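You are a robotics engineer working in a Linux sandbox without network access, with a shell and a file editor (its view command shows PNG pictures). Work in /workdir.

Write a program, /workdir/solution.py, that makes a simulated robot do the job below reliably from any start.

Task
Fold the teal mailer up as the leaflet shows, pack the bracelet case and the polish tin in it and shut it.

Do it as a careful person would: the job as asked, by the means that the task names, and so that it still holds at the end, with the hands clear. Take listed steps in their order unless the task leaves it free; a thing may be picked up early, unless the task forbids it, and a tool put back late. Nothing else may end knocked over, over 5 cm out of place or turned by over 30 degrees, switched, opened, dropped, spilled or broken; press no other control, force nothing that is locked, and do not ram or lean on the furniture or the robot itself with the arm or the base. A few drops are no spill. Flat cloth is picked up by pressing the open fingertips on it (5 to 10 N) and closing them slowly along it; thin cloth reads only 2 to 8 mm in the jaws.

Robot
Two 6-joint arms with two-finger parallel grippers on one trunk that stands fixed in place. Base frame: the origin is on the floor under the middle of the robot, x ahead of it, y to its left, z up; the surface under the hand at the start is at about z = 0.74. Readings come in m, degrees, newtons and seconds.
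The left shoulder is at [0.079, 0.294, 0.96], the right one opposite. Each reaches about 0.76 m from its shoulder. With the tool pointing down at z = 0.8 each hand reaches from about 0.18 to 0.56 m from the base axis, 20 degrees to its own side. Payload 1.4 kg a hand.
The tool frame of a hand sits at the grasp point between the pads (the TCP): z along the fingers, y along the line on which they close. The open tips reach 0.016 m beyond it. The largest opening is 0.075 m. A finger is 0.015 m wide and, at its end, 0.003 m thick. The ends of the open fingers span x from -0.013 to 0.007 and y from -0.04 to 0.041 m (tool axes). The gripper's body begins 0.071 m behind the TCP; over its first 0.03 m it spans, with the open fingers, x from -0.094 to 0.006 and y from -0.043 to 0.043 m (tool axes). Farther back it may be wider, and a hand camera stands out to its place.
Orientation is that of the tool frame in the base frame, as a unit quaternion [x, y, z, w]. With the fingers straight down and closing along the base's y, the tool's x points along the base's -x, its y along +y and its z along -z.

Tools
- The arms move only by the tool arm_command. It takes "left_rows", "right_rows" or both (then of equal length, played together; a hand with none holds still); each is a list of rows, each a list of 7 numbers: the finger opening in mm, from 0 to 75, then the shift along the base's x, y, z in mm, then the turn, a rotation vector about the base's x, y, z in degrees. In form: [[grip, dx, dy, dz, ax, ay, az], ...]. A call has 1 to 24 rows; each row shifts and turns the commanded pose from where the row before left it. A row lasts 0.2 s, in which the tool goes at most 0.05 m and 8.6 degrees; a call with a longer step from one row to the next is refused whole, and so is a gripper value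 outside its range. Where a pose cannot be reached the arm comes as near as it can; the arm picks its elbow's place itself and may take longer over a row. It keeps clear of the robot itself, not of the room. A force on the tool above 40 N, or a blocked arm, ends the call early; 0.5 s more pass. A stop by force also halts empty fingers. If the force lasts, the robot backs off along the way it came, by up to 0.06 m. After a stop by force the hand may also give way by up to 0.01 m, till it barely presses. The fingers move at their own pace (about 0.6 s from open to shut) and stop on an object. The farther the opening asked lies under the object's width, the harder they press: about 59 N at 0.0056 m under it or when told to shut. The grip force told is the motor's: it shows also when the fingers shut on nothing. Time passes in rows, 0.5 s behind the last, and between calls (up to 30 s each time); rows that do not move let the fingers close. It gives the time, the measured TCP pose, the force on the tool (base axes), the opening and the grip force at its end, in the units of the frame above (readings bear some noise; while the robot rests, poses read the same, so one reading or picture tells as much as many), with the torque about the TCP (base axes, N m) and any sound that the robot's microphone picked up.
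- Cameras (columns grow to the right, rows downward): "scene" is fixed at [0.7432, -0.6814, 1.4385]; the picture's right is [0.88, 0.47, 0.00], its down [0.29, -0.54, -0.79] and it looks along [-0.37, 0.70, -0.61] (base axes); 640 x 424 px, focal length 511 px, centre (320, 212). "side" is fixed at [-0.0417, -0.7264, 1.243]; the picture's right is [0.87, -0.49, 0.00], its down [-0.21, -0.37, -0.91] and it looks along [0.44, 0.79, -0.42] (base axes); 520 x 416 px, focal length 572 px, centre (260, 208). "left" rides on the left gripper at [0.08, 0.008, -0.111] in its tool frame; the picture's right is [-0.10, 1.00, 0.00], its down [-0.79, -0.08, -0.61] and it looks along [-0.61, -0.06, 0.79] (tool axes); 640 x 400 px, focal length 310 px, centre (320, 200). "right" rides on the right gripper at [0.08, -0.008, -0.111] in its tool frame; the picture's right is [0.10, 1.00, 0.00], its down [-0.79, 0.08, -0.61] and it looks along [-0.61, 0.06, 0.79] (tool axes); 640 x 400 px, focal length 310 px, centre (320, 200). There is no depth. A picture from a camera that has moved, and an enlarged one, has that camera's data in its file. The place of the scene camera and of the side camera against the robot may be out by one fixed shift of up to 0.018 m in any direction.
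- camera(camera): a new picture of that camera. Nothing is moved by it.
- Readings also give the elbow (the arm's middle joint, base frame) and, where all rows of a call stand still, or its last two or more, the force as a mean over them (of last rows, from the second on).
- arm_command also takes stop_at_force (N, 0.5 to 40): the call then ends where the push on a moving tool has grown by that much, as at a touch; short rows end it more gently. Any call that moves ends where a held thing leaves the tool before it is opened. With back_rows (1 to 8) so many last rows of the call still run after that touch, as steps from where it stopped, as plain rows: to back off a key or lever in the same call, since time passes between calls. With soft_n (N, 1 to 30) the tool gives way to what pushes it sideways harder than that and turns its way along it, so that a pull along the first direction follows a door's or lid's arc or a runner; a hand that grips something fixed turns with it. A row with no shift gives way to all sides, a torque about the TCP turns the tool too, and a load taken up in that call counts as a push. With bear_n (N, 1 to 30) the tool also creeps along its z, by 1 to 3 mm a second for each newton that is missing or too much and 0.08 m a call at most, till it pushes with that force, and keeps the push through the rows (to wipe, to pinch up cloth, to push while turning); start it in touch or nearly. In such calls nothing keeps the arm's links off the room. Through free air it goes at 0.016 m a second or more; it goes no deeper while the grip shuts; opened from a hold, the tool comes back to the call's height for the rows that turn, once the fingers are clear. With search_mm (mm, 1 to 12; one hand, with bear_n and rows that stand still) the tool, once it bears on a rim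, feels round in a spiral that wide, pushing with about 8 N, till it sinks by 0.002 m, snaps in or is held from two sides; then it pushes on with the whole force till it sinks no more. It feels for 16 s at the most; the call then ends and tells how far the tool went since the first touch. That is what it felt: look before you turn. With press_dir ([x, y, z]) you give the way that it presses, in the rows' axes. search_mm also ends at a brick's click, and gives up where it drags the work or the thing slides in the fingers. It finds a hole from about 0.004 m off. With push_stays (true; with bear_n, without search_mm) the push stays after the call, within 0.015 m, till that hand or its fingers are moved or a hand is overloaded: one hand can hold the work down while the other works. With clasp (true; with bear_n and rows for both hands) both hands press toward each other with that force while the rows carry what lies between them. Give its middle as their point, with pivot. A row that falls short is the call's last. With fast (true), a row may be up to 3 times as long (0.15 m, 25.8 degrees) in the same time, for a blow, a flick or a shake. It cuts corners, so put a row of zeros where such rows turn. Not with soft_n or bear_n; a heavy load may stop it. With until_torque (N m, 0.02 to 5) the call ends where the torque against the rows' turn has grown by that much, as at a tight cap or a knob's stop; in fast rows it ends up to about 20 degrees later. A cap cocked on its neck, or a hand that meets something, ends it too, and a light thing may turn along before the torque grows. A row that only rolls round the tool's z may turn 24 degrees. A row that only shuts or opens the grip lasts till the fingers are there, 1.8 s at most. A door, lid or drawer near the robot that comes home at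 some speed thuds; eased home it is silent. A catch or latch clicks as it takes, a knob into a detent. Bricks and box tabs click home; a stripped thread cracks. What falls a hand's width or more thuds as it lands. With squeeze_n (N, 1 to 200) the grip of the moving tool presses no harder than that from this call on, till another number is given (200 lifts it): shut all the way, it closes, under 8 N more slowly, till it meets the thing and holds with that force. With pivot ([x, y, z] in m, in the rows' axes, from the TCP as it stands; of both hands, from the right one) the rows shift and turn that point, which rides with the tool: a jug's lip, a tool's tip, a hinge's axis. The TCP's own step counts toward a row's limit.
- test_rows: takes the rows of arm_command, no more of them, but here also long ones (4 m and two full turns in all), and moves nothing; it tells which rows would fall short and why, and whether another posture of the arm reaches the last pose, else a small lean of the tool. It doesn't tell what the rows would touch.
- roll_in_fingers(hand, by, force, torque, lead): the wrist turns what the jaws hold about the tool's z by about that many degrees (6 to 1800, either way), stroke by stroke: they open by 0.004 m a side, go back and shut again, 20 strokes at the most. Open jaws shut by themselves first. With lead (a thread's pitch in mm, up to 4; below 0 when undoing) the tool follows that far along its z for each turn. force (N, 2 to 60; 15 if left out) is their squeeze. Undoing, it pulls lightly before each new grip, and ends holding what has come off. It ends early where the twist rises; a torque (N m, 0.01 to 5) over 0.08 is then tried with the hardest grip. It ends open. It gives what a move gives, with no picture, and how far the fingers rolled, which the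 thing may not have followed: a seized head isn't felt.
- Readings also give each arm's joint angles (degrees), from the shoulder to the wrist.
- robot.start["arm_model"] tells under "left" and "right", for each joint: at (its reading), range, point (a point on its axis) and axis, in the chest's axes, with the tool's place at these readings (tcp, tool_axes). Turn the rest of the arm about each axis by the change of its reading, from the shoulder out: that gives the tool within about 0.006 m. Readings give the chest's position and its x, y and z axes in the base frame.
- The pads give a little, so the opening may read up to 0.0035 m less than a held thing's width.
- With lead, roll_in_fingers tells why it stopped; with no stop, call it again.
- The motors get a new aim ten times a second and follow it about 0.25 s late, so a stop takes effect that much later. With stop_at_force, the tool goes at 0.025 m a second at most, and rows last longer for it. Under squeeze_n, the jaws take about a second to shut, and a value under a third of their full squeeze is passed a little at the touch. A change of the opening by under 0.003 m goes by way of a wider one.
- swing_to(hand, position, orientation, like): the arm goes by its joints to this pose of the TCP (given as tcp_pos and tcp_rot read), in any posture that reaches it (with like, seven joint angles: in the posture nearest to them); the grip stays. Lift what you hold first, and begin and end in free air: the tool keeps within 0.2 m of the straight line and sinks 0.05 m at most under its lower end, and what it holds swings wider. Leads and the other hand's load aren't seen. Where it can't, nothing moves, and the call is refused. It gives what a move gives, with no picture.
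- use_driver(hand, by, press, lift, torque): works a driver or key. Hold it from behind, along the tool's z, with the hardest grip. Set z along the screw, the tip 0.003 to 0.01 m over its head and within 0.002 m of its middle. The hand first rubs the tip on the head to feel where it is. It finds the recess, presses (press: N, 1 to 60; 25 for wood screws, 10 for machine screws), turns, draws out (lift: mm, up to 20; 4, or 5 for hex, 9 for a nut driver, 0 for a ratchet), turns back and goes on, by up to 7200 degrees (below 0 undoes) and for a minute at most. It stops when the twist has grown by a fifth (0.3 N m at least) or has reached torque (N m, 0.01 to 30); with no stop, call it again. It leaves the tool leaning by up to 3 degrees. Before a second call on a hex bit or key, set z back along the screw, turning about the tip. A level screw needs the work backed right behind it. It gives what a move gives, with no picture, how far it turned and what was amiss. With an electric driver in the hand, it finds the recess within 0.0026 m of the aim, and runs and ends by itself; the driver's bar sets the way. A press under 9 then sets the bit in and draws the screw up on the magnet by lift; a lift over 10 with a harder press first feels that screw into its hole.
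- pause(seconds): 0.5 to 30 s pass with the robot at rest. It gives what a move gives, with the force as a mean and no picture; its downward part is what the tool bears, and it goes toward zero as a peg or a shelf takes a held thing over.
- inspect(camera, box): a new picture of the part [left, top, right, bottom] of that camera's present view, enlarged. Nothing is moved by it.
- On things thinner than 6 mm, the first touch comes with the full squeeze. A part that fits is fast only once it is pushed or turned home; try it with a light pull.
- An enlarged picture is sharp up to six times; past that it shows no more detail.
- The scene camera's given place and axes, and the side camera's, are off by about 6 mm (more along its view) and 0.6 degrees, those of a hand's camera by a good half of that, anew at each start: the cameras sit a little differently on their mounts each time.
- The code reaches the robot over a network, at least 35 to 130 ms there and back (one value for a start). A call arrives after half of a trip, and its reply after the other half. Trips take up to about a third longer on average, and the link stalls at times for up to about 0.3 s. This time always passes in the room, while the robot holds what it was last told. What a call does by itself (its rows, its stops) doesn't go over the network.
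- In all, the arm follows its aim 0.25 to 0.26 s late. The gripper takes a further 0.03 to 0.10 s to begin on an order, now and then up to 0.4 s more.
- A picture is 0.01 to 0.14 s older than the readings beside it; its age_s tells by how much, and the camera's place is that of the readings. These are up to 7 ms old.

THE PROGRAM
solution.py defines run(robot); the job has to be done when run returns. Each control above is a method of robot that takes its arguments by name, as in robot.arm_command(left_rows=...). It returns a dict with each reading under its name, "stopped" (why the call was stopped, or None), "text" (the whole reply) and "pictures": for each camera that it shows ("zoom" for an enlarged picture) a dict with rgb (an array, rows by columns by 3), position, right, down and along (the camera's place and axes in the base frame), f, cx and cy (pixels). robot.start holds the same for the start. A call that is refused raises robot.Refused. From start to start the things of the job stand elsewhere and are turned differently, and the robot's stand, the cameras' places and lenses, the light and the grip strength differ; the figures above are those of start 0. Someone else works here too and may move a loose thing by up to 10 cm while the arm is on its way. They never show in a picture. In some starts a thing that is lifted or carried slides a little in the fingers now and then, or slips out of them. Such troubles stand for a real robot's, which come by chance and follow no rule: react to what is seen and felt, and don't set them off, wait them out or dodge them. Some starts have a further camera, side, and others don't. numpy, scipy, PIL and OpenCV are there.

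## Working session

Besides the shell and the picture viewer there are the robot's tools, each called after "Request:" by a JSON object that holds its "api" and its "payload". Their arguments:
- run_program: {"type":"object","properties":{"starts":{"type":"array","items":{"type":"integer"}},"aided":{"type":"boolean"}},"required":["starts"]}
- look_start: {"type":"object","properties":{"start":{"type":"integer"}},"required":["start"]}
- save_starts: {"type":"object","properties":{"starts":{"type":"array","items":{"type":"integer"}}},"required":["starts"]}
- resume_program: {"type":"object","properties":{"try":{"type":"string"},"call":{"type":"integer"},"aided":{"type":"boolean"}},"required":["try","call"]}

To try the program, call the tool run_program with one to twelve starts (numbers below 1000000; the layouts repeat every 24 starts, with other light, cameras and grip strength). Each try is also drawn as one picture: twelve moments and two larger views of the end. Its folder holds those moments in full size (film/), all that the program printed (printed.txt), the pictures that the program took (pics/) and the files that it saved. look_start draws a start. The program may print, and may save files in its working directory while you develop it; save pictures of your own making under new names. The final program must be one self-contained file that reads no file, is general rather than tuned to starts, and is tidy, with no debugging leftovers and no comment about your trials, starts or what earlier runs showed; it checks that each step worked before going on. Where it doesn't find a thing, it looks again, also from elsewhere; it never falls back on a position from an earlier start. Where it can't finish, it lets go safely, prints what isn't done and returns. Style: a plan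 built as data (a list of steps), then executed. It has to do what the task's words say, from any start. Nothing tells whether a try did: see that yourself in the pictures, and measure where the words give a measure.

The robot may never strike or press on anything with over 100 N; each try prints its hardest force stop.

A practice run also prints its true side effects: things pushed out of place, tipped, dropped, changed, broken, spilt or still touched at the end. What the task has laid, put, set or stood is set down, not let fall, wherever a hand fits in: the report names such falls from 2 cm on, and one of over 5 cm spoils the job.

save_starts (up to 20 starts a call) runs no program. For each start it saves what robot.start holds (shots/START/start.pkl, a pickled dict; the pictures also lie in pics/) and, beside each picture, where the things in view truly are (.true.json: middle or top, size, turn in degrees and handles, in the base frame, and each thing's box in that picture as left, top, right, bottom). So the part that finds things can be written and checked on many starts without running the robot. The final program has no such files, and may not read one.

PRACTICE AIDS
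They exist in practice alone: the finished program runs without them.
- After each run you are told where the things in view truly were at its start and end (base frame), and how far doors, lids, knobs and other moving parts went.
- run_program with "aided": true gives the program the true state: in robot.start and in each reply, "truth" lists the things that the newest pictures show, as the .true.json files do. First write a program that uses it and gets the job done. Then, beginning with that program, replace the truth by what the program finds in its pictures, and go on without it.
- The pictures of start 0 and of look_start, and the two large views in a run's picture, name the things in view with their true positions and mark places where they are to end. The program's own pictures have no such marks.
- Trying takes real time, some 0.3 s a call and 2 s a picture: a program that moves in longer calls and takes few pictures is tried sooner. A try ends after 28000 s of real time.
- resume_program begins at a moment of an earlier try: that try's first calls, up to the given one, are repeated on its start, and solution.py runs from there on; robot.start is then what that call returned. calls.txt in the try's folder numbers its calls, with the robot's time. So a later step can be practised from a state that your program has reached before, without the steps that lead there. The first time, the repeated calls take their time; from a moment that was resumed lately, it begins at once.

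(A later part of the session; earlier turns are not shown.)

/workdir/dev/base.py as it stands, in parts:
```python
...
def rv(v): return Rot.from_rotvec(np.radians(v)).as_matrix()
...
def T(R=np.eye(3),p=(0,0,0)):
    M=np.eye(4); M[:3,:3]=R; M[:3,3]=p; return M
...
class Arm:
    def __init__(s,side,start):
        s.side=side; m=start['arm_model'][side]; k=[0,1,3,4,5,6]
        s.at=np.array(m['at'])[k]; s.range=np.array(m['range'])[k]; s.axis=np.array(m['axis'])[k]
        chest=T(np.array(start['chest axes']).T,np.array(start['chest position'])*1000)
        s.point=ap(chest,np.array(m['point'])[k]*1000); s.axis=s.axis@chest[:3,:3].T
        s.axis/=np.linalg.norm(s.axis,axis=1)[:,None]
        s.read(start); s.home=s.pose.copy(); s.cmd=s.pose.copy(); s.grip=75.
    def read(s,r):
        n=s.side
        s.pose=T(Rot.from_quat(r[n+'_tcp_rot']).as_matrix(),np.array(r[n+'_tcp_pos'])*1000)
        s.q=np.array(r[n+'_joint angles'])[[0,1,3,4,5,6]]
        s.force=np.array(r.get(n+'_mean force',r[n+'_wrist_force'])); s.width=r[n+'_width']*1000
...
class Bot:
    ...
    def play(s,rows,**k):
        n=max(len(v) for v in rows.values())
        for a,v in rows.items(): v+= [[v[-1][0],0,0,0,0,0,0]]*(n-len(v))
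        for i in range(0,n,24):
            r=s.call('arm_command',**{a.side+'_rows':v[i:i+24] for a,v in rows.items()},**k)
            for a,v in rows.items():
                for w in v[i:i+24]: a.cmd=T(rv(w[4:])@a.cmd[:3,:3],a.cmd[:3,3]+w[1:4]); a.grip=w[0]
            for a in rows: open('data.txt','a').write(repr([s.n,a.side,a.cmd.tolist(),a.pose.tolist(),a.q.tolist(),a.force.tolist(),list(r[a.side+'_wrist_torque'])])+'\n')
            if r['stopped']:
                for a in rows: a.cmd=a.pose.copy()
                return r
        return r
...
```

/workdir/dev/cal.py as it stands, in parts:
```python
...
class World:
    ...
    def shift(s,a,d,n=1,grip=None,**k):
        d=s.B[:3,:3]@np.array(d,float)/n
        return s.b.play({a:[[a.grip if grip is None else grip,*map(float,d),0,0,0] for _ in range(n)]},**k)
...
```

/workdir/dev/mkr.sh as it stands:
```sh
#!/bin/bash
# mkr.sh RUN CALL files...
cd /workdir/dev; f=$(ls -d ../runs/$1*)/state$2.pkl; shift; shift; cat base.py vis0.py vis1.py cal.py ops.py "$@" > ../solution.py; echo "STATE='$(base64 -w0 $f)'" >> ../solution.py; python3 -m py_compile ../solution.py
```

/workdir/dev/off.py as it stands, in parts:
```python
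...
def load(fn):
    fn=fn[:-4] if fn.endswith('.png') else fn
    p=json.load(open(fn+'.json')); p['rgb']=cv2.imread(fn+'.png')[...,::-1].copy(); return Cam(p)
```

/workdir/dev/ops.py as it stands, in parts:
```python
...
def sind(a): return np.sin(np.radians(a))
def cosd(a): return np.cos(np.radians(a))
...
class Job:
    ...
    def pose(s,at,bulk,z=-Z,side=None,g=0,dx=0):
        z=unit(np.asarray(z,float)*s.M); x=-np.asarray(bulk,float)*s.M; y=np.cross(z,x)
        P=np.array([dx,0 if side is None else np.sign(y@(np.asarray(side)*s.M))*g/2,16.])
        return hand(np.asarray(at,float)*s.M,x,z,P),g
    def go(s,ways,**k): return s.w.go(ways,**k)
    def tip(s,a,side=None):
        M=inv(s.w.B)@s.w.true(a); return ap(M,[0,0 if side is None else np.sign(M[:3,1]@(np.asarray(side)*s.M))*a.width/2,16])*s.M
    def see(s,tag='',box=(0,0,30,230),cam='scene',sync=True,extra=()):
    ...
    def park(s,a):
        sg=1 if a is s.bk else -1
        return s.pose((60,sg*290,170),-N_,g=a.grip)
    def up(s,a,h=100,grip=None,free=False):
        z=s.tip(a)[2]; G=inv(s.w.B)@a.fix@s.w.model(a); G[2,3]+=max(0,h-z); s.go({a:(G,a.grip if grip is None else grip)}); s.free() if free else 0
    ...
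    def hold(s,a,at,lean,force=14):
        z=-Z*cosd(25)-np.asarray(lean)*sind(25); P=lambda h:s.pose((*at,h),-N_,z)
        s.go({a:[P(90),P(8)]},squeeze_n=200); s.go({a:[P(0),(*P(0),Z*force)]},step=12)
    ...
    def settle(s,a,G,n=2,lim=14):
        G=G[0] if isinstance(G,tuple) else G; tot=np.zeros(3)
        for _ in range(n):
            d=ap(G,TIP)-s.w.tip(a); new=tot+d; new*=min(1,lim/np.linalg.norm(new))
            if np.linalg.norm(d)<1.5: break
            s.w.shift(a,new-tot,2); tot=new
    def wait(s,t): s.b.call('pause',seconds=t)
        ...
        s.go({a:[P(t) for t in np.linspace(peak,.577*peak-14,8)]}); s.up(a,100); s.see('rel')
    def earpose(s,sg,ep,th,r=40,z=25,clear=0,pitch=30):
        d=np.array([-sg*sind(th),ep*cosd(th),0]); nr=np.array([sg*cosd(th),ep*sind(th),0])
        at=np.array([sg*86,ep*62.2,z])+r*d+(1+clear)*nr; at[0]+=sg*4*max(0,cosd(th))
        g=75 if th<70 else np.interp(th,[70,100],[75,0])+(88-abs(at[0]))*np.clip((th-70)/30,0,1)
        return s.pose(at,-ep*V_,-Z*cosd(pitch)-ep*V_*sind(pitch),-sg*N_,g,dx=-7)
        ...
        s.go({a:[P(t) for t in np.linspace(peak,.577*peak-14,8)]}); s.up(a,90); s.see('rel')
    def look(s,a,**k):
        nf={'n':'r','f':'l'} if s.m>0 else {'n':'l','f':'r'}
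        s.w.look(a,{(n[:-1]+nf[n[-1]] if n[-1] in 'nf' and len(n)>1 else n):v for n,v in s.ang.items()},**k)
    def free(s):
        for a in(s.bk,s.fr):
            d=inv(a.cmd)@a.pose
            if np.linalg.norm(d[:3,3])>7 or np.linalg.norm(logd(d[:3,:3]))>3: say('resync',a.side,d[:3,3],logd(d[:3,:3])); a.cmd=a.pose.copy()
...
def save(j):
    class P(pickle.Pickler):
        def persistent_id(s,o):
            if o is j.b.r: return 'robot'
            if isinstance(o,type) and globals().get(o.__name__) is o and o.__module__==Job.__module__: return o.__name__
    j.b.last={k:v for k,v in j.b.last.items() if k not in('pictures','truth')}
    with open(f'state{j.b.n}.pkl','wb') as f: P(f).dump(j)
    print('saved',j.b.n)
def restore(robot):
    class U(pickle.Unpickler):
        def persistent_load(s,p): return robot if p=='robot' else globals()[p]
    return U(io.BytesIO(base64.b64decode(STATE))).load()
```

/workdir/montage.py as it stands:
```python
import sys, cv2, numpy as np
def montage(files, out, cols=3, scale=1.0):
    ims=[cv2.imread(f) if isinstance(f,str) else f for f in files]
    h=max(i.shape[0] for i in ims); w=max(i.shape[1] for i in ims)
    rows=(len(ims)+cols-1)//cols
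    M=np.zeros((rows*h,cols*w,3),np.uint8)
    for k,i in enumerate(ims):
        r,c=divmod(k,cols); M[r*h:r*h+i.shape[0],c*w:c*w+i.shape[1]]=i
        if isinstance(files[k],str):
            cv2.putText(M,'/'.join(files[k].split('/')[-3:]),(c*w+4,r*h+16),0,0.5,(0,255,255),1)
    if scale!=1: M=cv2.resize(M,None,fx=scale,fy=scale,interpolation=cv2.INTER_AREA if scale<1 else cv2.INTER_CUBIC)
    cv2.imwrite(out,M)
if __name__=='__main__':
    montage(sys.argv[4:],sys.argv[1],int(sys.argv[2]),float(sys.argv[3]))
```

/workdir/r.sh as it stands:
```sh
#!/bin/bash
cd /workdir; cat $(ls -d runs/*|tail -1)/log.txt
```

Request:
{"api": "resume_program", "payload": {"try": "029_start22", "call": 14, "aided": true}}

```text
start 22: the program ran to its end; ended at 221 s after 104 calls; force stops 0; side effects: none; picture: runs/035_start22/film.png
truly, at the start (base frame, m): teal mailer middle [0.39, -0.061, 0.741], turned -179.0 degrees; bracelet case middle [0.285, 0.264, 0.748], turned -115.0 degrees; teal mailer inside top [0.39, -0.062, 0.742], turned -179.0 degrees; polish tin middle [0.242, -0.418, 0.748], turned 7.0 degrees; teal mailer right lid wing middle [0.288, -0.248, 0.741], turned to 0.0 degrees (shut 90.0, open 0.0); teal mailer right front ear middle [0.275, 0.03, 0.741], turned to -0.0 degrees (shut 90.0, open 0.0); teal mailer lid middle [0.392, -0.243, 0.741], turned to -0.0 degrees (shut 90.0, open 0.0); teal mailer wall top middle [0.389, 0.063, 0.741], turned to -0.0 degrees (shut 90.0, open 0.0); teal mailer inner wall middle [0.388, 0.094, 0.741], turned to -0.0 degrees (shut 90.0, open 0.0); teal mailer front wall middle [0.389, 0.033, 0.741], turned to -0.0 degrees (shut 90.0, open 0.0); teal mailer back wall middle [0.391, -0.154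, 0.741], turned to -0.0 degrees (shut 90.0, open 0.0); teal mailer right back ear middle [0.276, -0.153, 0.741], turned to 0.0 degrees (shut 90.0, open 0.0); teal mailer lid flap middle [0.392, -0.329, 0.741], turned to -0.0 degrees (shut 90.0, open 0.0); teal mailer right side middle [0.275, -0.062, 0.741], turned to -0.0 degrees (shut 90.0, open 0.0); teal mailer left lid wing middle [0.495, -0.246, 0.741], turned to 0.0 degrees (shut 90.0, open 0.0); teal mailer left back ear middle [0.505, -0.151, 0.741], turned to 0.0 degrees (shut 90.0, open 0.0)
truly, at the end (base frame, m): teal mailer middle [0.383, -0.037, 0.741], turned 173.0 degrees; bracelet case middle [0.285, 0.264, 0.748], turned -115.0 degrees; teal mailer inside top [0.383, -0.039, 0.742], turned 173.0 degrees; polish tin middle [0.242, -0.418, 0.748], turned 7.0 degrees; teal mailer left front ear middle [0.479, 0.043, 0.77], turned to 5.0 degrees (shut 90.0, open 0.0); teal mailer left side middle [0.47, -0.048, 0.77], turned to 85.7 degrees (shut 90.0, open 0.0); teal mailer right back ear middle [0.284, -0.118, 0.769], turned to -1.2 degrees (shut 90.0, open 0.0); teal mailer lid middle [0.361, -0.219, 0.741], turned to 0.0 degrees (shut 90.0, open 0.0); teal mailer front wall middle [0.394, 0.055, 0.741], turned to -0.9 degrees (shut 90.0, open 0.0); teal mailer wall top middle [0.398, 0.086, 0.741], turned to 1.0 degrees (shut 90.0, open 0.0); teal mailer back wall middle [0.372, -0.13, 0.741], turned to 0.2 degrees (shut 90.0, open 0.0); teal mailer right lid wing middle [0.258, -0.21, 0.741], turned to 0.5 degrees (shut 90.0, open 0.0); teal mailer inner wall middle [0.401, 0.116, 0.742], turned to 1.0 degrees (shut 90.0, open 0.0); leaflet middle [0.67, -0.002, 0.873], turned -103.0 degrees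; teal mailer left back ear middle [0.46, -0.139, 0.769], turned to -1.2 degrees (shut 90.0, open 0.0); teal mailer lid flap middle [0.351, -0.303, 0.741], turned to 0.1 degrees (shut 90.0, open 0.0)
truly, parts that move: teal mailer right lid wing turns from 90 (shut) to 0 (open) degrees: 0 at the start, 0 to 0.5 on the way, 0.5 at the end; teal mailer right front ear turns from 90 (shut) to 0 (open) degrees: -0 at the start, -13.5 to 5.6 on the way, 1.4 at the end; teal mailer lid turns from 90 (shut) to 0 (open) degrees: -0 at the start, -0.3 to 0.1 on the way, 0 at the end; teal mailer wall top turns from 90 (shut) to 0 (open) degrees: -0 at the start, -0 to 1.4 on the way, 1 at the end; teal mailer inner wall turns from 90 (shut) to 0 (open) degrees: -0 at the start, -0.1 to 1.3 on the way, 1 at the end; teal mailer front wall turns from 90 (shut) to 0 (open) degrees: -0 at the start, -2.6 to 0.4 on the way, -0.9 at the end; teal mailer back wall turns from 90 (shut) to 0 (open) degrees: -0 at the start, -0.3 to 0.7 on the way, 0.2 at the end; teal mailer right back ear turns from 90 (shut) to 0 (open) degrees: 0 at the start, -13.8 to 0.2 on the way, -1.2 at the end
23 pinch Sn=3.6 moved [3. 0.] 0 tilt 0 [-0.1 -1.3 27.7] 68.1 8.3 56.2 0.1 [-3.   0.4 15.2] [3.  4.1 3.3]
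31 pinch Sn=19.7 moved [1. 1.] 1 tilt 0 [-0.4 -1.4 28.1] 68.4 8.8 57.7 5.4 [-3.9  1.7 14.9] [9.  1.8 4. ]
40 peak Sn=147.4 Ebn=-13.8 Efn=-13.5  [-4.1 -0.9  5.9] [55.1 38.3 21.6]
43 rel Sn=87.2 Ebn=-0.9 Efn=-0.9 
53 pinch Sf=5.9 moved [-2. -1.] 0 tilt 0 [-4.  -1.1 18.6] 64.7 10.5 56.4 0.1 [-4.7 -2.3 24. ] [-12.2 -10.9  -0.9]
61 pinch Sf=16.0 moved [ 7. -3.] -2 tilt 0 [-4.6 -1.8 18.9] 65.2 8.1 55.1 0.1 [-2.3 -3.  18.6] [-23.  -14.5   0. ]
70 peak Sf=145.0 Ebf=-8.7 Eff=-8.5  [ 2.7 -0.1  3.6] [-56.7  33.3  22.4]
73 rel Sf=85.6 Ebf=-1.1 Eff=-1.1 
saved 74
  [78] right hand out of reach, approached as far as the arm can: row 12 (row 12: the arm would meet the robot's body; short by 0.012 m and 5.0 degrees)
79 at  
83 peak   [ 0.4 -0.4  0.9] 28.9
86 rel  
88 at  
92 peak   [-0.4 -0.6  0.7] 28.3
95 rel  
resync right [-25.   -4.6 -54.7] [0.8 0.9 4.7]
resync left [0.5 4.1 5.8] [-0.6 -0.  -0.1]
resync left [ 2.6 -5.1 -5.1] [0.6 0.2 0.2]
101 at  moved [ 0. -3.] 0 tilt 0
105 peak Efn=5.3 Sn=112.0 F=-1.1 I=1.0 moved [-2. -0.] 0 tilt 0 [-4.8  6.1  2.6] 28.4
108 rel Efn=1.4 Sn=87.4 moved [-22.   5.] -7 tilt 0
110 at  
114 peak Eff=-0.0 Sf=137.8  [ 4.2 -0.2  1.2] 28.3
117 rel Eff=5.0 Sf=86.9 F=-1.2 moved [ 3. -2.] 1 tilt 0
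resync left [ 5.7 -1.2  5.7] [ 0.4  0.2 -0.1]
saved 118
```

```bash
cd /workdir; ls runs/035*/; python3 montage.py pics/m.png 3 0.7 runs/035*/v{079,083,101,105,110,114}*.png
```

```text
calls.txt
data.txt
film
film.png
log.txt
pics
printed.txt
solution.py
state118.pkl
state74.pkl
v023_pinch.png
v031_pinch.png
v040_peak.png
v043_rel.png
v053_pinch.png
v061_pinch.png
v070_peak.png
v073_rel.png
v079_at.png
v083_peak.png
v086_rel.png
v088_at.png
v092_peak.png
v095_rel.png
v101_at.png
v105_peak.png
v108_rel.png
v110_at.png
v114_peak.png
v117_rel.png
```

View /workdir/pics/m.png

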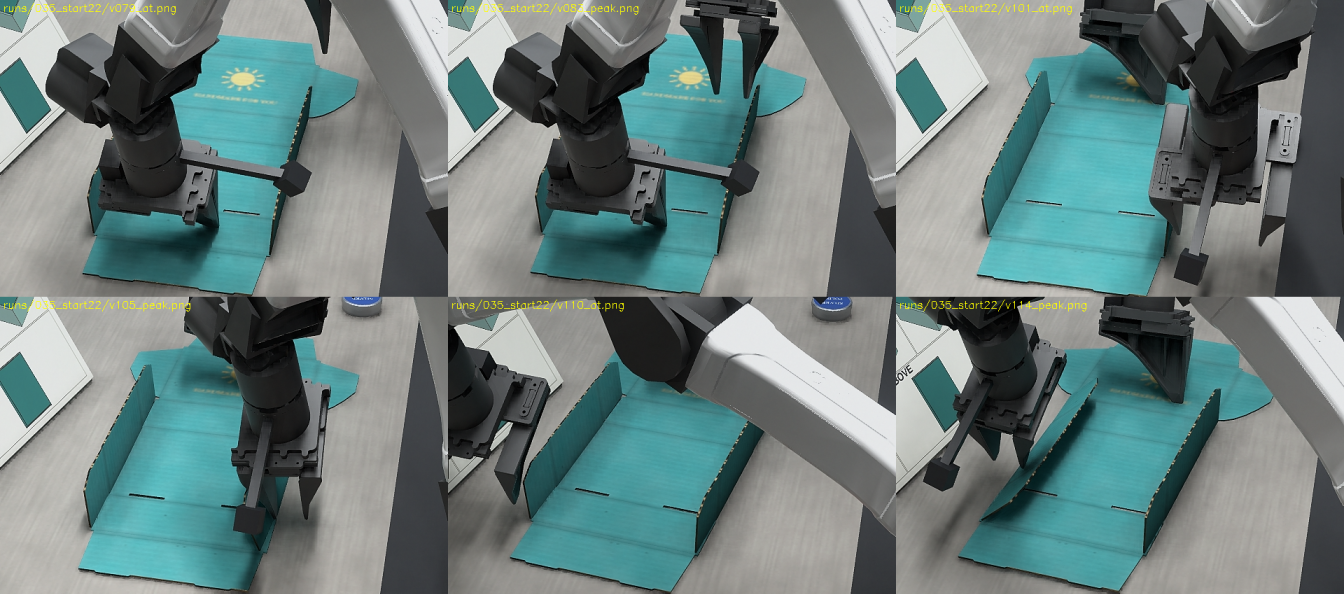

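```bash
cd /workdir; python3 - <<'E'
p='/workdir/dev/ops.py'; s=open(p).read()
a=s.index('    def earpose('); b=s.index('    def look(')
s=s[:a]+'''    def earpose(s,sg,ep,th,r=42,z=6,clear=0,pitch=34):
        e=sg*N_; o=ep*V_; roll=np.interp(th,[40,90],[7,0])
        at=86*e+62.2*o+Z*z+r*(o*cosd(th)-e*sind(th))+(1+clear)*(e*cosd(th)+o*sind(th))
        at=at-e*np.interp(th,[85,110],[0,12])+o*np.interp(th,[30,90],[5,10])
        return s.pose(at,-o,-Z*cosd(pitch)-o*sind(pitch)-e*sind(roll),e,32)
    def ear(s,a,sg,ep,peak=150):
        P=lambda t,**k:s.earpose(sg,ep,t,**k)
        s.go({a:P(0,z=75,clear=12)}); s.free(); s.look(a); s.go({a:P(0,clear=12)}); s.settle(a,P(0,clear=12),1); s.see('at',extra=(s.tip(a,sg*N_),))
        s.go({a:[P(t) for t in np.linspace(0,60,7)]}); s.see('60',extra=(s.tip(a,sg*N_),))
        s.go({a:[P(t) for t in np.linspace(60,peak,10)]}); s.settle(a,P(peak),1); s.wait(6); s.see('peak',extra=(a.force,s.tip(a,sg*N_)))
        s.go({a:[P(t) for t in np.linspace(peak,.577*peak-10,8)]+[P(.577*peak-10,z=75)]}); s.see('rel')
'''+s[b:]
open(p,'w').write(s)
E
cat > dev/e21.py <<'E'
def run(robot):
    j=restore(robot)
    for ep,a,h in((1,j.bk,j.fr),(-1,j.fr,j.bk)):
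        j.go({a:j.park(a)}); j.free()
        j.hold(h,(10,-ep*(85 if ep>0 else 115)),-ep*V_)
        for sg in(1,-1): j.ear(a,sg,ep)
        j.up(h,110,free=True)
    save(j)
E
cd dev; ./mkr.sh 035 74 e21.py
```

```text
(no output)
```

Request:
{"api": "resume_program", "payload": {"try": "035_start22", "call": 74, "aided": true}}

```text
start 22: the program ran to its end; ended at 231 s after 60 calls; force stops 0; side effects: none; picture: runs/036_start22/film.png
truly, at the start (base frame, m): teal mailer middle [0.39, -0.061, 0.741], turned -179.0 degrees; bracelet case middle [0.285, 0.264, 0.748], turned -115.0 degrees; teal mailer inside top [0.39, -0.062, 0.742], turned -179.0 degrees; polish tin middle [0.242, -0.418, 0.748], turned 7.0 degrees; teal mailer right lid wing middle [0.288, -0.248, 0.741], turned to 0.0 degrees (shut 90.0, open 0.0); teal mailer right front ear middle [0.275, 0.03, 0.741], turned to -0.0 degrees (shut 90.0, open 0.0); teal mailer lid middle [0.392, -0.243, 0.741], turned to -0.0 degrees (shut 90.0, open 0.0); teal mailer wall top middle [0.389, 0.063, 0.741], turned to -0.0 degrees (shut 90.0, open 0.0); teal mailer inner wall middle [0.388, 0.094, 0.741], turned to -0.0 degrees (shut 90.0, open 0.0); teal mailer front wall middle [0.389, 0.033, 0.741], turned to -0.0 degrees (shut 90.0, open 0.0); teal mailer back wall middle [0.391, -0.154, 0.741], turned to -0.0 degrees (shut 90.0, open 0.0); teal mailer right back ear middle [0.276, -0.153, 0.741], turned to 0.0 degrees (shut 90.0, open 0.0); teal mailer lid flap middle [0.392, -0.329, 0.741], turned to -0.0 degrees (shut 90.0, open 0.0); teal mailer right side middle [0.275, -0.062, 0.741], turned to -0.0 degrees (shut 90.0, open 0.0); teal mailer left lid wing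 middle [0.495, -0.246, 0.741], turned to 0.0 degrees (shut 90.0, open 0.0); teal mailer left back ear middle [0.505, -0.151, 0.741], turned to 0.0 degrees (shut 90.0, open 0.0)
truly, at the end (base frame, m): teal mailer middle [0.365, -0.031, 0.741], turned 179.0 degrees; bracelet case middle [0.285, 0.264, 0.748], turned -115.0 degrees; teal mailer inside top [0.365, -0.032, 0.742], turned 179.0 degrees; polish tin middle [0.242, -0.418, 0.748], turned 7.0 degrees; teal mailer left front ear middle [0.429, 0.033, 0.775], turned to 83.6 degrees (shut 90.0, open 0.0); teal mailer front wall middle [0.366, 0.062, 0.741], turned to -0.0 degrees (shut 90.0, open 0.0); teal mailer lid middle [0.361, -0.214, 0.741], turned to 0.0 degrees (shut 90.0, open 0.0); teal mailer back wall middle [0.363, -0.124, 0.741], turned to -0.0 degrees (shut 90.0, open 0.0); teal mailer wall top middle [0.367, 0.093, 0.741], turned to 1.1 degrees (shut 90.0, open 0.0); teal mailer inner wall middle [0.367, 0.124, 0.742], turned to -0.1 degrees (shut 90.0, open 0.0); teal mailer right back ear middle [0.263, -0.095, 0.779], turned to 83.0 degrees (shut 90.0, open 0.0); teal mailer left side middle [0.456, -0.033, 0.769], turned to 78.5 degrees (shut 90.0, open 0.0); teal mailer left back ear middle [0.427, -0.099, 0.774], turned to 81.0 degrees (shut 90.0, open 0.0); teal mailer right lid wing middle [0.257, -0.215, 0.741], turned to 0.6 degrees (shut 90.0, open 0.0); teal mailer lid flap middle [0.36, -0.299, 0.741], turned to 0.2 degrees (shut 90.0, open 0.0); teal mailer left lid wing middle [0.465, -0.219, 0.741], turned to 0.3 degrees (shut 90.0, open 0.0)
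truly, parts that move: teal mailer right lid wing turns from 90 (shut) to 0 (open) degrees: 0 at the start, 0 to 0.7 on the way, 0.6 at the end; teal mailer right front ear turns from 90 (shut) to 0 (open) degrees: -0 at the start, -13.5 to -0 on the way, -0.9 at the end; teal mailer lid turns from 90 (shut) to 0 (open) degrees: -0 at the start, -0.3 to 1 on the way, 0 at the end; teal mailer wall top turns from 90 (shut) to 0 (open) degrees: -0 at the start, -0 to 1.6 on the way, 1.1 at the end; teal mailer inner wall turns from 90 (shut) to 0 (open) degrees: -0 at the start, -0.1 to 0.1 on the way, -0.1 at the end; teal mailer front wall turns from 90 (shut) to 0 (open) degrees: -0 at the start, -0.6 to 1 on the way, -0 at the end; teal mailer back wall turns from 90 (shut) to 0 (open) degrees: -0 at the start, -1.6 to 0.3 on the way, -0 at the end; teal mailer right back ear turns from 90 (shut) to 0 (open) degrees: 0 at the start, -13.8 to 142 on the way, 83 at the end
resync left [  0.1 -34.  -39.8] [ 7.2  3.2 -1.4]
82 at   [101.7 107.9   5.8]
84 60 Ebn=50.2 B=-1.4 Sn=91.1 moved [0. 0.] 0 tilt 1 [56.1 95.1  6.4]
88 peak F=-0.1 Ebn=142.0 B=0.0 Sn=80.0  [ 1.9 -2.   2.8] [53.  35.3  4.7]
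90 rel Ebn=83.5 Sn=76.9 
95 at   [-98.6 110.    4.8]
97 60 Ebf=55.2 B=-1.6 L=1.0 Sf=92.8 moved [0. 0.] 0 tilt 1 [-57.7  94.    8.3]
101 peak Ebf=137.8 B=-0.0 Sf=83.2 L=-0.0  [-1.1 -2.   2.4] [-52.8  38.    7.7]
103 rel Ebf=81.2 Sf=81.5 
resync left [ 0.6 41.3 37.5] [-6.8 -2.6  1.3]
resync right [  1.4  28.6 -28.1] [-6.4  1.6  1. ]
112 at Sn=-0.0 moved [-2. -7.] 0 tilt 0 [ 111.  -111.7    7.4]
114 60 Sn=11.4  [  98.  -104.6   11.3]
118 peak Sn=23.6  [-7.4 15.6 26.3] [ 98.  -94.7  15.2]
120 rel  
125 at   [ -99.5 -108.     5.5]
127 60 Eff=41.1 Sf=91.2  [-62.7 -95.6   6.3]
131 peak Eff=142.3 Sf=79.0  [0.3 0.2 0.8] [-52.9 -34.    7. ]
133 rel Eff=83.6 
resync right [  2.5 -31.6  25.1] [ 5.7 -1.1 -0.9]
saved 134
```

```bash
cd /workdir
python3 - <<'E'
p='/workdir/dev/ops.py'; s=open(p).read()
a=s.index('    def earpose('); b=s.index('    def look(')
s=s[:a]+'''    def earpose(s,sg,ep,th,r=42,z=6,clear=0,pitch=34,g=32):
        e=sg*N_; o=ep*V_; roll=np.interp(th,[40,90,130],[7,0,-14])
        at=86*e+62.2*o+Z*z+r*(o*cosd(th)-e*sind(th))+(1+clear)*(e*cosd(th)+o*sind(th))
        at=at-e*np.interp(th,[85,110],[0,3])+o*np.interp(th,[30,90,130],[5,10,6])
        return s.pose(at,-o,-Z*cosd(pitch)-o*sind(pitch)-e*sind(roll),e,g)
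    def ear(s,a,sg,ep,peak=152):
        P=lambda t,**k:s.earpose(sg,ep,t,**k)
        s.go({a:P(0,z=80,clear=28,g=55)}); s.free(a); s.look(a); s.go({a:P(0,clear=24,g=55)}); s.settle(a,P(0,clear=24,g=55),1)
        s.go({a:[P(t) for t in np.linspace(0,peak,16)]}); s.settle(a,P(peak),1); s.wait(6); s.see('peak',extra=(a.force,s.tip(a,sg*N_)))
        s.go({a:[P(t) for t in np.linspace(peak,.577*peak-10,8)]+[P(.577*peak-10,z=80)]}); s.see('rel')
    def tipover(s,a,ep,deg,v=25,pitch=34):
        o=-ep*V_; P=lambda z,g,n=86:s.pose((n,ep*v,z),-o,-Z*cosd(pitch)-o*sind(pitch),None,g)
        s.go({a:P(85,50,92)}); s.free(a); s.look(a); s.go({a:P(18,50,92)}); s.settle(a,P(18,50,90),1); s.go({a:[P(18,25),P(18,0)]}); s.w.shift(a,(0,0,0),1,grip=0)
        G=P(18,0)[0]; h=np.array([0,ep*64.5,0]); R=lambda t:(lambda r:T(r,h-r@h))(rv([-ep*t,0,0]))
        s.go({a:[(R(t)@G,0,Z*4) for t in np.linspace(0,deg,int(deg/6)+1)]}); s.wait(3); s.see('tipped',box=(0,0,80,300),extra=(a.width,a.force),sync=False)
        s.go({a:[(R(t)@G,0) for t in np.linspace(deg,0,int(deg/7)+1)]}); s.go({a:[P(18,40),P(85,40)]}); s.free(a); s.see('back')
    def pin(s,a,at,o,force=16,pitch=38):
        P=lambda h:s.pose((*at,h),-o,-Z*cosd(pitch)-o*sind(pitch))
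        s.go({a:P(85)},squeeze_n=200); s.free(a); s.look(a); s.go({a:P(8)}); s.settle(a,P(8),1); s.go({a:[P(0),(*P(0),Z*force)]},step=12)
    def front(s,a):
        o=-V_; D=lambda rho:-Z*cosd(rho)-o*sind(rho); B=lambda at,rho,g:s.pose(at,-N_,D(rho),V_,g)
        def up(ph,clear=0):
            d=o*cosd(ph)+Z*sind(ph); nr=o*sind(ph)-Z*cosd(ph); k=np.interp(ph,[60,85],[1,0])
            return B(64.5*o+d*(118*k+101*(1-k))+k*(18*D(30))+(5*k+3*(1-k)+clear)*(o*cosd(30)-Z*sind(30)),30,0)
        def over(ps,r=42):
            rho=np.interp(ps,[100,160],[30,0]); d=Z*cosd(ps)+V_*sind(ps); nr=Z*sind(ps)-V_*cosd(ps)
            at=62*o+57*Z+r*d+nr*np.interp(ps,[0,90,180],[5.5,3,3])
            return B(at,rho,float(np.clip((at[1]+65.5)/cosd(rho),0,75)) if ps>20 else 0)
        ph=s.ang['F']; G,g=up(ph,15); s.go({a:(T(p=(0,0,50))@G,g)}); s.free(a); s.look(a); s.go({a:(G,g)}); s.settle(a,(G,g),1)
        s.go({a:[up(t) for t in np.linspace(ph,90,12)]}); s.see('up',box=(0,-60,50,200),extra=(a.force,s.tip(a,V_)))
        s.go({a:[over(t) for t in np.linspace(0,90,10)]}); s.see('over',box=(0,-60,50,200),extra=(a.force,s.tip(a,V_)))
        s.up(s.bk,110); s.go({s.bk:s.park(s.bk)}); s.free(s.bk); s.see('alone',box=(0,-60,50,200))
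        s.go({a:[over(t) for t in np.linspace(90,135,6)]}); s.see('135',box=(0,-60,50,200),extra=(a.force,a.width))
        s.go({a:[over(t) for t in np.linspace(135,180,6)]}); s.w.shift(a,(0,0,0),2,grip=0); s.see('180',box=(0,-60,50,200),extra=(a.force,a.width))
        s.w.shift(a,(0,0,0),2,grip=25); s.up(a,90); s.free(a); s.see('done',box=(0,-60,50,200))
'''+s[b:]
s=s.replace("    def free(s):\n        for a in(s.bk,s.fr):","    def free(s,*arms):\n        for a in arms or(s.bk,s.fr):")
open(p,'w').write(s)
E
cat > dev/e21.py <<'E'
def run(robot):
    j=restore(robot)
    for ep,a,h in((1,j.bk,j.fr),(-1,j.fr,j.bk)):
        j.go({a:j.park(a)}); j.free()
        j.hold(h,(10,-ep*(85 if ep>0 else 115)),-ep*V_)
        for sg in(1,-1): j.ear(a,sg,ep)
        j.up(h,110,free=True)
    j.go({j.fr:j.park(j.fr)}); save(j)
    j.tipover(j.bk,-1,55); save(j)
    j.pin(j.bk,(0,25),V_); j.front(j.fr); save(j)
E
cd dev; ./mkr.sh 035 74 e21.py
```

```text
(no output)
```

Request:
{"api": "resume_program", "payload": {"try": "035_start22", "call": 74, "aided": true}}

```text
start 22: the program ran to its end; ended at 279 s after 85 calls; force stops 3, the hardest at 41 N; side effects: none; picture: runs/037_start22/film.png
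truly, at the start (base frame, m): teal mailer middle [0.39, -0.061, 0.741], turned -179.0 degrees; bracelet case middle [0.285, 0.264, 0.748], turned -115.0 degrees; teal mailer inside top [0.39, -0.062, 0.742], turned -179.0 degrees; polish tin middle [0.242, -0.418, 0.748], turned 7.0 degrees; teal mailer right lid wing middle [0.288, -0.248, 0.741], turned to 0.0 degrees (shut 90.0, open 0.0); teal mailer right front ear middle [0.275, 0.03, 0.741], turned to -0.0 degrees (shut 90.0, open 0.0); teal mailer lid middle [0.392, -0.243, 0.741], turned to -0.0 degrees (shut 90.0, open 0.0); teal mailer wall top middle [0.389, 0.063, 0.741], turned to -0.0 degrees (shut 90.0, open 0.0); teal mailer inner wall middle [0.388, 0.094, 0.741], turned to -0.0 degrees (shut 90.0, open 0.0); teal mailer front wall middle [0.389, 0.033, 0.741], turned to -0.0 degrees (shut 90.0, open 0.0); teal mailer back wall middle [0.391, -0.154, 0.741], turned to -0.0 degrees (shut 90.0, open 0.0); teal mailer right back ear middle [0.276, -0.153, 0.741], turned to 0.0 degrees (shut 90.0, open 0.0); teal mailer lid flap middle [0.392, -0.329, 0.741], turned to -0.0 degrees (shut 90.0, open 0.0); teal mailer right side middle [0.275, -0.062, 0.741], turned to -0.0 degrees (shut 90.0, open 0.0); teal mailer left lid wing middle [0.495, -0.246, 0.741], turned to 0.0 degrees (shut 90.0, open 0.0); teal mailer left back ear middle [0.505, -0.151, 0.741], turned to 0.0 degrees (shut 90.0, open 0.0)
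truly, at the end (base frame, m): teal mailer middle [0.367, -0.136, 0.741], turned -161.0 degrees; bracelet case middle [0.285, 0.264, 0.748], turned -115.0 degrees; teal mailer inside top [0.367, -0.137, 0.742], turned -161.0 degrees; polish tin middle [0.242, -0.418, 0.748], turned 7.0 degrees; teal mailer front wall middle [0.337, -0.048, 0.741], turned to 0.1 degrees (shut 90.0, open 0.0); teal mailer left front ear middle [0.414, -0.025, 0.77], turned to 16.7 degrees (shut 90.0, open 0.0); teal mailer wall top middle [0.327, -0.019, 0.741], turned to 0.5 degrees (shut 90.0, open 0.0); teal mailer right front ear middle [0.257, -0.077, 0.769], turned to 5.7 degrees (shut 90.0, open 0.0); teal mailer left side middle [0.451, -0.108, 0.769], turned to 83.2 degrees (shut 90.0, open 0.0); teal mailer inner wall middle [0.317, 0.01, 0.742], turned to 0.7 degrees (shut 90.0, open 0.0); teal mailer right side middle [0.284, -0.164, 0.77], turned to 87.7 degrees (shut 90.0, open 0.0); teal mailer right back ear middle [0.333, -0.219, 0.77], turned to 79.2 degrees (shut 90.0, open 0.0); teal mailer left back ear middle [0.452, -0.188, 0.772], turned to 60.4 degrees (shut 90.0, open 0.0); teal mailer back wall middle [0.397, -0.225, 0.741], turned to 0.1 degrees (shut 90.0, open 0.0); teal mailer lid flap middle [0.453, -0.39, 0.741], turned to 0.1 degrees (shut 90.0, open 0.0); teal mailer right lid wing middle [0.328, -0.346, 0.741], turned to 0.2 degrees (shut 90.0, open 0.0)
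truly, parts that move: teal mailer right lid wing turns from 90 (shut) to 0 (open) degrees: 0 at the start, 0 to 0.3 on the way, 0.2 at the end; teal mailer right front ear turns from 90 (shut) to 0 (open) degrees: -0 at the start, -0.8 to 6.4 on the way, 5.7 at the end; teal mailer lid turns from 90 (shut) to 0 (open) degrees: -0 at the start, -0.6 to 0.6 on the way, -0.1 at the end; teal mailer wall top turns from 90 (shut) to 0 (open) degrees: -0 at the start, -0 to 12.6 on the way, 0.5 at the end; teal mailer inner wall turns from 90 (shut) to 0 (open) degrees: -0 at the start, -0.1 to 4.3 on the way, 0.7 at the end; teal mailer front wall turns from 90 (shut) to 0 (open) degrees: -0 at the start, -0.8 to 1.6 on the way, 0.1 at the end; teal mailer back wall turns from 90 (shut) to 0 (open) degrees: -0 at the start, -2.1 to 10 on the way, 0.1 at the end; teal mailer right back ear turns from 90 (shut) to 0 (open) degrees: 0 at the start, -0.8 to 136.1 on the way, 79.2 at the end
85 peak Ebn=136.1  [-0.9 -7.1  8.9] [60.7 37.9 11.8]
87 rel Ebn=79.5 Sn=81.6 
95 peak Ebf=104.8 Sf=90.9  [ -9.  -14.5  24.2] [-50.6  67.1   8.5]
97 rel F=0.9 Ebf=60.7 B=-1.1 Sf=82.2 moved [0. 0.] 0 tilt 1
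  [104] stopped in row 3 (left hand): the force on the tool passed its limit at 40 N (the readings are from after the stop); the commanded pose is now the measured one
  [106] stopped in row 16 (left hand): the held thing left the tool; the commanded pose is now the measured one
109 peak Efn=6.4 B=-0.0 Sn=87.8 moved [-18.  24.] 0 tilt 0 [-1.9  2.   2. ] [ 86.9 -82.9  26.6]
111 rel Ebn=85.0 moved [-22.  38.] -7 tilt 0
  [114] stopped in row 3 (left hand): the force on the tool passed its limit at 40 N (the readings are from after the stop); the commanded pose is now the measured one
119 peak Eff=31.6 Ebn=118.0 Sn=81.4 Ebf=73.7 Sf=91.5 moved [12. 40.] 8 tilt 0 [-3.8 11.5 14.9] [-73.  -53.3  25.8]
121 rel Eff=17.0 Ebn=79.5 Sn=80.0 Ebf=60.9 Sf=87.4 moved [21. 20.] 18 tilt 0
resync right [  0.4  20.3 -25.9] [-4.3  1.2  1.8]
saved 123
132 tipped Sn=90.4 F=1.6 B=-2.1 T=12.5 I=4.3 Sf=85.8 moved [ -5. -22.] 0 tilt 18 0.9 [ 0.6 -4.6  8.8]
135 back Sn=87.8 F=-0.8 B=0.2 T=0.6 Sf=83.2 I=0.7 moved [-10. -17.] 1 tilt 0
saved 135
  [143] stopped in row 2 (left hand): the force on the tool passed its limit at 41 N (the readings are from after the stop); the commanded pose is now the measured one
146 up   [-3.2  2.6  0.3] [ -5.7 -70.   98.4]
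148 over   [-1.9  2.4  0.9] [ -5.3 -20.5  57.6]
resync right [ -6.3  18.9 -44.5] [-0.  -7.4  0.8]
151 alone  
153 135   [ 0.3  0.5 -0.3] 36.2
156 180   [ 1.8 -1.8 -0.3] 0.3
resync left [-3.3  0.9  6.8] [-1.6 -1.6  0.7]
159 done  
saved 159
```

```bash
cd /workdir; ./r.sh | cut -c1-150 | head -32; python3 - <<'E'
import numpy as np
np.set_printoptions(precision=1,suppress=True,linewidth=200)
for l in open('runs/037_start22/data.txt'):
    n,side,cmd,pose,q,F,tq=eval(l)
    if 97<=n<=106: print(n,side,np.array(cmd)[:3,3],np.array(pose)[:3,3],np.array(q),F)
E
```

```text
look right 229 0.4 [ 5.5  2.3 -2.3] [-0.1  0.8 -0.5]
85 peak Ebn=136.1  [-0.9 -7.1  8.9] [60.7 37.9 11.8]
87 rel Ebn=79.5 Sn=81.6 
look right 155 0.3 [-0.3 -0.5 -0.6] [-0.6 -0.6 -0.4]
95 peak Ebf=104.8 Sf=90.9  [ -9.  -14.5  24.2] [-50.6  67.1   8.5]
97 rel F=0.9 Ebf=60.7 B=-1.1 Sf=82.2 moved [0. 0.] 0 tilt 1
look left 181 0.7 [-2.1 -0.2  4.1] [-1.5  0.6 -0.9]
109 peak Efn=6.4 B=-0.0 Sn=87.8 moved [-18.  24.] 0 tilt 0 [-1.9  2.   2. ] [ 86.9 -82.9  26.6]
111 rel Ebn=85.0 moved [-22.  38.] -7 tilt 0
UNREACH left [ 5.036e+02 -6.000e-01  8.225e+02] [ 26.3  80.3   8.8  86.   54.6 -67.1] -52.4
look left 135 0.3 [-8.2  0.1  4.2] [1.8 3.3 1.4]
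119 peak Eff=31.6 Ebn=118.0 Sn=81.4 Ebf=73.7 Sf=91.5 moved [12. 40.] 8 tilt 0 [-3.8 11.5 14.9] [-73.  -53.3  25.8]
121 rel Eff=17.0 Ebn=79.5 Sn=80.0 Ebf=60.9 Sf=87.4 moved [21. 20.] 18 tilt 0
resync right [  0.4  20.3 -25.9] [-4.3  1.2  1.8]
look right 118 0.3 [-1.  -0.4  1.1] [0.9 0.  0.1]
132 tipped Sn=90.4 F=1.6 B=-2.1 T=12.5 I=4.3 Sf=85.8 moved [ -5. -22.] 0 tilt 18 0.9 [ 0.6 -4.6  8.8]
135 back Sn=87.8 F=-0.8 B=0.2 T=0.6 Sf=83.2 I=0.7 moved [-10. -17.] 1 tilt 0
look right 163 0.5 [-3.1  0.3  0.9] [-0.1  0.2  0.6]
look left 96 0.2 [ 10.9 -11.5   5.6] [-1.8 -3.   0.2]
146 up   [-3.2  2.6  0.3] [ -5.7 -70.   98.4]
148 over   [-1.9  2.4  0.9] [ -5.3 -20.5  57.6]
resync right [ -6.3  18.9 -44.5] [-0.  -7.4  0.8]
151 alone  
153 135   [ 0.3  0.5 -0.3] 36.2
156 180   [ 1.8 -1.8 -0.3] 0.3
resync left [-3.3  0.9  6.8] [-1.6 -1.6  0.7]
159 done  
98 left [359.2  55.6 857.3] [359.9  55.  853.9] [ 27.7  29.6 100.   39.8  69.1  25.8] [-0.4, -1.0, -3.4]
99 left [313.  260.6 927.6] [314.4 260.1 923.7] [  9.7   8.3 108.7  63.6  92.7   5.6] [3.0, -0.7, 0.5]
100 right [ 351.4 -155.1  767.3] [ 349.9 -154.9  772.4] [ 12.   32.2 119.7  21.2  65.1  17. ] [-1.9, -1.1, 1.7]
101 right [ 351.8 -172.9  723.3] [ 349.7 -157.3  756.2] [ 12.2  34.9 119.8  18.8  66.5  17. ] [-3.1, -2.4, 19.6]
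102 left [282.5  83.3 836.8] [283.3  86.1 836.2] [ 40.5   1.2 141.8   9.4  72.4 -50.5] [0.8, 0.2, 1.3]
104 left [283.5  82.5 756.5] [281.2  82.7 758.5] [ 40.5  18.8 147.9 -14.9  71.3 -49.7] [-0.4, -1.3, -0.1]
105 left [283.4  82.4 756.7] [281.5  82.9 758.3] [ 40.4  18.8 147.9 -14.9  71.2 -49.7] [-1.7, 2.1, 5.4]
106 left [322.4   4.  744.2] [293.9  63.1 766.1] [ 36.2  39.7 105.1  40.3  60.6 -48. ] [2.1, -1.8, 0.2]
```

```bash
cd /workdir
python3 - <<'E'
p='/workdir/dev/ops.py'; s=open(p).read()
s=s.replace("roll=np.interp(th,[40,90,130],[7,0,-14])","roll=np.interp(th,[40,90,130],[7,0,-14]); g=np.interp(th,[95,120],[g,0]); pitch=np.interp(th,[0,60],[12 if sg>0 else pitch,pitch])")
open(p,'w').write(s)
p='/workdir/dev/base.py'; s=open(p).read()
s=s.replace("            if r['stopped']:\n                for a in rows: a.cmd=a.pose.copy()","            if r['stopped']:\n                if 'limit' in r['text']: raise RuntimeError(r['stopped'])\n                for a in rows: a.cmd=a.pose.copy()")
open(p,'w').write(s)
import pickle,numpy as np
st=pickle.load(open('/workdir/shots/22/start.pkl','rb')); print(np.array(st['arm_model']['right']['range']).tolist(), np.round(np.array(st['arm_model']['right']['point'])*1000).tolist())
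E
cd dev; ./mkr.sh 035 74 e21.py
```

```text
[[-148.0, 173.0], [-88.0, 118.0], [0.0, 0.0], [2.0, 175.0], [-88.0, 88.0], [2.0, 178.0], [-118.0, 118.0]] [[60.0, -300.0, -41.0], [79.0, -295.0, 0.0], [79.0, -295.0, 0.0], [136.0, -279.0, 257.0], [377.0, -211.0, 231.0], [416.0, -201.0, 158.0], [378.0, -211.0, 122.0]]
```

Request:
{"api": "resume_program", "payload": {"try": "035_start22", "call": 74, "aided": true}}

```text
start 22: the program crashed; ended at 256 s after 69 calls; force stops 1, the hardest at 40 N; side effects: post mailer is still touched; picture: runs/038_start22/film.png
truly, at the start (base frame, m): teal mailer middle [0.39, -0.061, 0.741], turned -179.0 degrees; bracelet case middle [0.285, 0.264, 0.748], turned -115.0 degrees; teal mailer inside top [0.39, -0.062, 0.742], turned -179.0 degrees; polish tin middle [0.242, -0.418, 0.748], turned 7.0 degrees; teal mailer right lid wing middle [0.288, -0.248, 0.741], turned to 0.0 degrees (shut 90.0, open 0.0); teal mailer right front ear middle [0.275, 0.03, 0.741], turned to -0.0 degrees (shut 90.0, open 0.0); teal mailer lid middle [0.392, -0.243, 0.741], turned to -0.0 degrees (shut 90.0, open 0.0); teal mailer wall top middle [0.389, 0.063, 0.741], turned to -0.0 degrees (shut 90.0, open 0.0); teal mailer inner wall middle [0.388, 0.094, 0.741], turned to -0.0 degrees (shut 90.0, open 0.0); teal mailer front wall middle [0.389, 0.033, 0.741], turned to -0.0 degrees (shut 90.0, open 0.0); teal mailer back wall middle [0.391, -0.154, 0.741], turned to -0.0 degrees (shut 90.0, open 0.0); teal mailer right back ear middle [0.276, -0.153, 0.741], turned to 0.0 degrees (shut 90.0, open 0.0); teal mailer lid flap middle [0.392, -0.329, 0.741], turned to -0.0 degrees (shut 90.0, open 0.0); teal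 mailer right side middle [0.275, -0.062, 0.741], turned to -0.0 degrees (shut 90.0, open 0.0); teal mailer left lid wing middle [0.495, -0.246, 0.741], turned to 0.0 degrees (shut 90.0, open 0.0); teal mailer left back ear middle [0.505, -0.151, 0.741], turned to 0.0 degrees (shut 90.0, open 0.0)
truly, at the end (base frame, m): teal mailer middle [0.375, -0.027, 0.741], turned 178.0 degrees; bracelet case middle [0.285, 0.264, 0.748], turned -115.0 degrees; teal mailer inside top [0.375, -0.028, 0.742], turned 178.0 degrees; polish tin middle [0.242, -0.418, 0.748], turned 7.0 degrees; teal mailer inner wall middle [0.381, 0.128, 0.742], turned to 0.8 degrees (shut 90.0, open 0.0); teal mailer back wall middle [0.371, -0.12, 0.741], turned to 0.1 degrees (shut 90.0, open 0.0); teal mailer left back ear middle [0.431, -0.093, 0.771], turned to 85.9 degrees (shut 90.0, open 0.0); teal mailer wall top middle [0.38, 0.097, 0.741], turned to 0.7 degrees (shut 90.0, open 0.0); teal mailer right side middle [0.287, -0.023, 0.77], turned to 87.2 degrees (shut 90.0, open 0.0); teal mailer left side middle [0.463, -0.03, 0.77], turned to 85.8 degrees (shut 90.0, open 0.0); teal mailer right back ear middle [0.284, -0.114, 0.769], turned to 1.1 degrees (shut 90.0, open 0.0); teal mailer front wall middle [0.379, 0.067, 0.741], turned to 0.1 degrees (shut 90.0, open 0.0); teal mailer left front ear middle [0.456, 0.06, 0.77], turned to 21.0 degrees (shut 90.0, open 0.0); teal mailer right front ear middle [0.298, 0.068, 0.77], turned to 12.7 degrees (shut 90.0, open 0.0); teal mailer lid middle [0.367, -0.209, 0.741], turned to -0.1 degrees (shut 90.0, open 0.0); teal mailer right lid wing middle [0.263, -0.208, 0.741], turned to 0.5 degrees (shut 90.0, open 0.0)
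truly, parts that move: teal mailer right lid wing turns from 90 (shut) to 0 (open) degrees: 0 at the start, 0 to 0.5 on the way, 0.5 at the end; teal mailer right front ear turns from 90 (shut) to 0 (open) degrees: -0 at the start, -2.7 to 33.8 on the way, 12.7 at the end; teal mailer lid turns from 90 (shut) to 0 (open) degrees: -0 at the start, -0.6 to 11.8 on the way, -0.1 at the end; teal mailer wall top turns from 90 (shut) to 0 (open) degrees: -0 at the start, -0 to 12.5 on the way, 0.7 at the end; teal mailer inner wall turns from 90 (shut) to 0 (open) degrees: -0 at the start, -0.1 to 4.9 on the way, 0.8 at the end; teal mailer front wall turns from 90 (shut) to 0 (open) degrees: -0 at the start, -3.4 to 1.8 on the way, 0.1 at the end; teal mailer back wall turns from 90 (shut) to 0 (open) degrees: -0 at the start, -2 to 1.7 on the way, 0.1 at the end; teal mailer right back ear turns from 90 (shut) to 0 (open) degrees: 0 at the start, -1.8 to 4.9 on the way, 1.1 at the end
109 peak Ebn=1.3 Sn=116.9 moved [ 6. 10.] 5 tilt 0 [-3.3 16.1 14.2] [ 95.9 -76.4  14.8]
111 rel Efn=33.8 B=1.2 L=11.7 F=-3.4 Sn=97.2 moved [-2.  2.] 0 tilt 13
119 peak Eff=12.2 B=-0.1 L=0.1 F=0.2 Sf=91.6 moved [-11.   6.] -6 tilt 0 [ 5.5 16.7 12.2] [-92.9 -84.   17.8]
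121 rel Eff=21.1 Sf=87.3 Efn=12.7 
resync left [4.8 1.3 5.3] [-0.3  0.9  0.4]
saved 123
132 tipped Sn=89.7 F=1.8 B=-2.0 T=12.4 I=4.9 Sf=85.8 L=-0.6 moved [ -1. -34.] -1 tilt 19 1.2 [-2.  -6.2  7.8]
135 back Sn=87.4 B=0.2 F=-0.6 T=0.7 I=0.8 moved [  5. -18.] 0 tilt 0
saved 135
resync left [ 4.  -5.4 -4.4] [-0.1 -0.6  0. ]
  [143] stopped in row 2 (left hand): the force on the tool passed its limit at 40 N (the readings are from after the stop); the commanded pose is now the measured one
Traceback (most recent call last):
  File "solution.py", line 457, in run
    j.pin(j.bk,(0,25),V_); j.front(j.fr); save(j)
                           ~~~~~~~^^^^^^
  File "solution.py", line 409, in front
    ph=s.ang['F']; G,g=up(ph,15); s.go({a:(T(p=(0,0,50))@G,g)}); s.free(a); s.look(a); s.go({a:(G,g)}); s.settle(a,(G,g),1)
                                                                                       ~~~~^^^^^^^^^^^
  File "solution.py", line 318, in go
    def go(s,ways,**k): return s.w.go(ways,**k)
                               ~~~~~~^^^^^^^^^^
  File "solution.py", line 259, in go
    return s.b.go({a:[(s.aim(a,w[0],*w[2:]),w[1]) if isinstance(w,tuple) else s.aim(a,w) for w in (ws if isinstance(ws,list) else [ws])] for a,ws in ways.items()},**k)
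           ~~~~~~^^^^^^^^^^^^^^^^^^^^^^^^^^^^^^^^^^^^^^^^^^^^^^^^^^^^^^^^^^^^^^^^^^^^^^^^^^^^^^^^^^^^^^^^^^^^^^^^^^^^^^^^^^^^^^^^^^^^^^^^^^^^^^^^^^^^^^^^^^^^^^^^^^^^^^
  File "solution.py", line 84, in go
    return s.play({a:s.rows(a,w if isinstance(w,list) else [w],step,turn) for a,w in ways.items()},**k)
           ~~~~~~^^^^^^^^^^^^^^^^^^^^^^^^^^^^^^^^^^^^^^^^^^^^^^^^^^^^^^^^^^^^^^^^^^^^^^^^^^^^^^^^^^^^^^
  File "solution.py", line 79, in play
    if 'limit' in r['text']: raise RuntimeError(r['stopped'])
                             ^^^^^^^^^^^^^^^^^^^^^^^^^^^^^^^^
RuntimeError: stopped in row 2 (left hand): the force on the tool passed its limit at 40 N (the readings are from after the stop); the commanded pose is now the measured one
```

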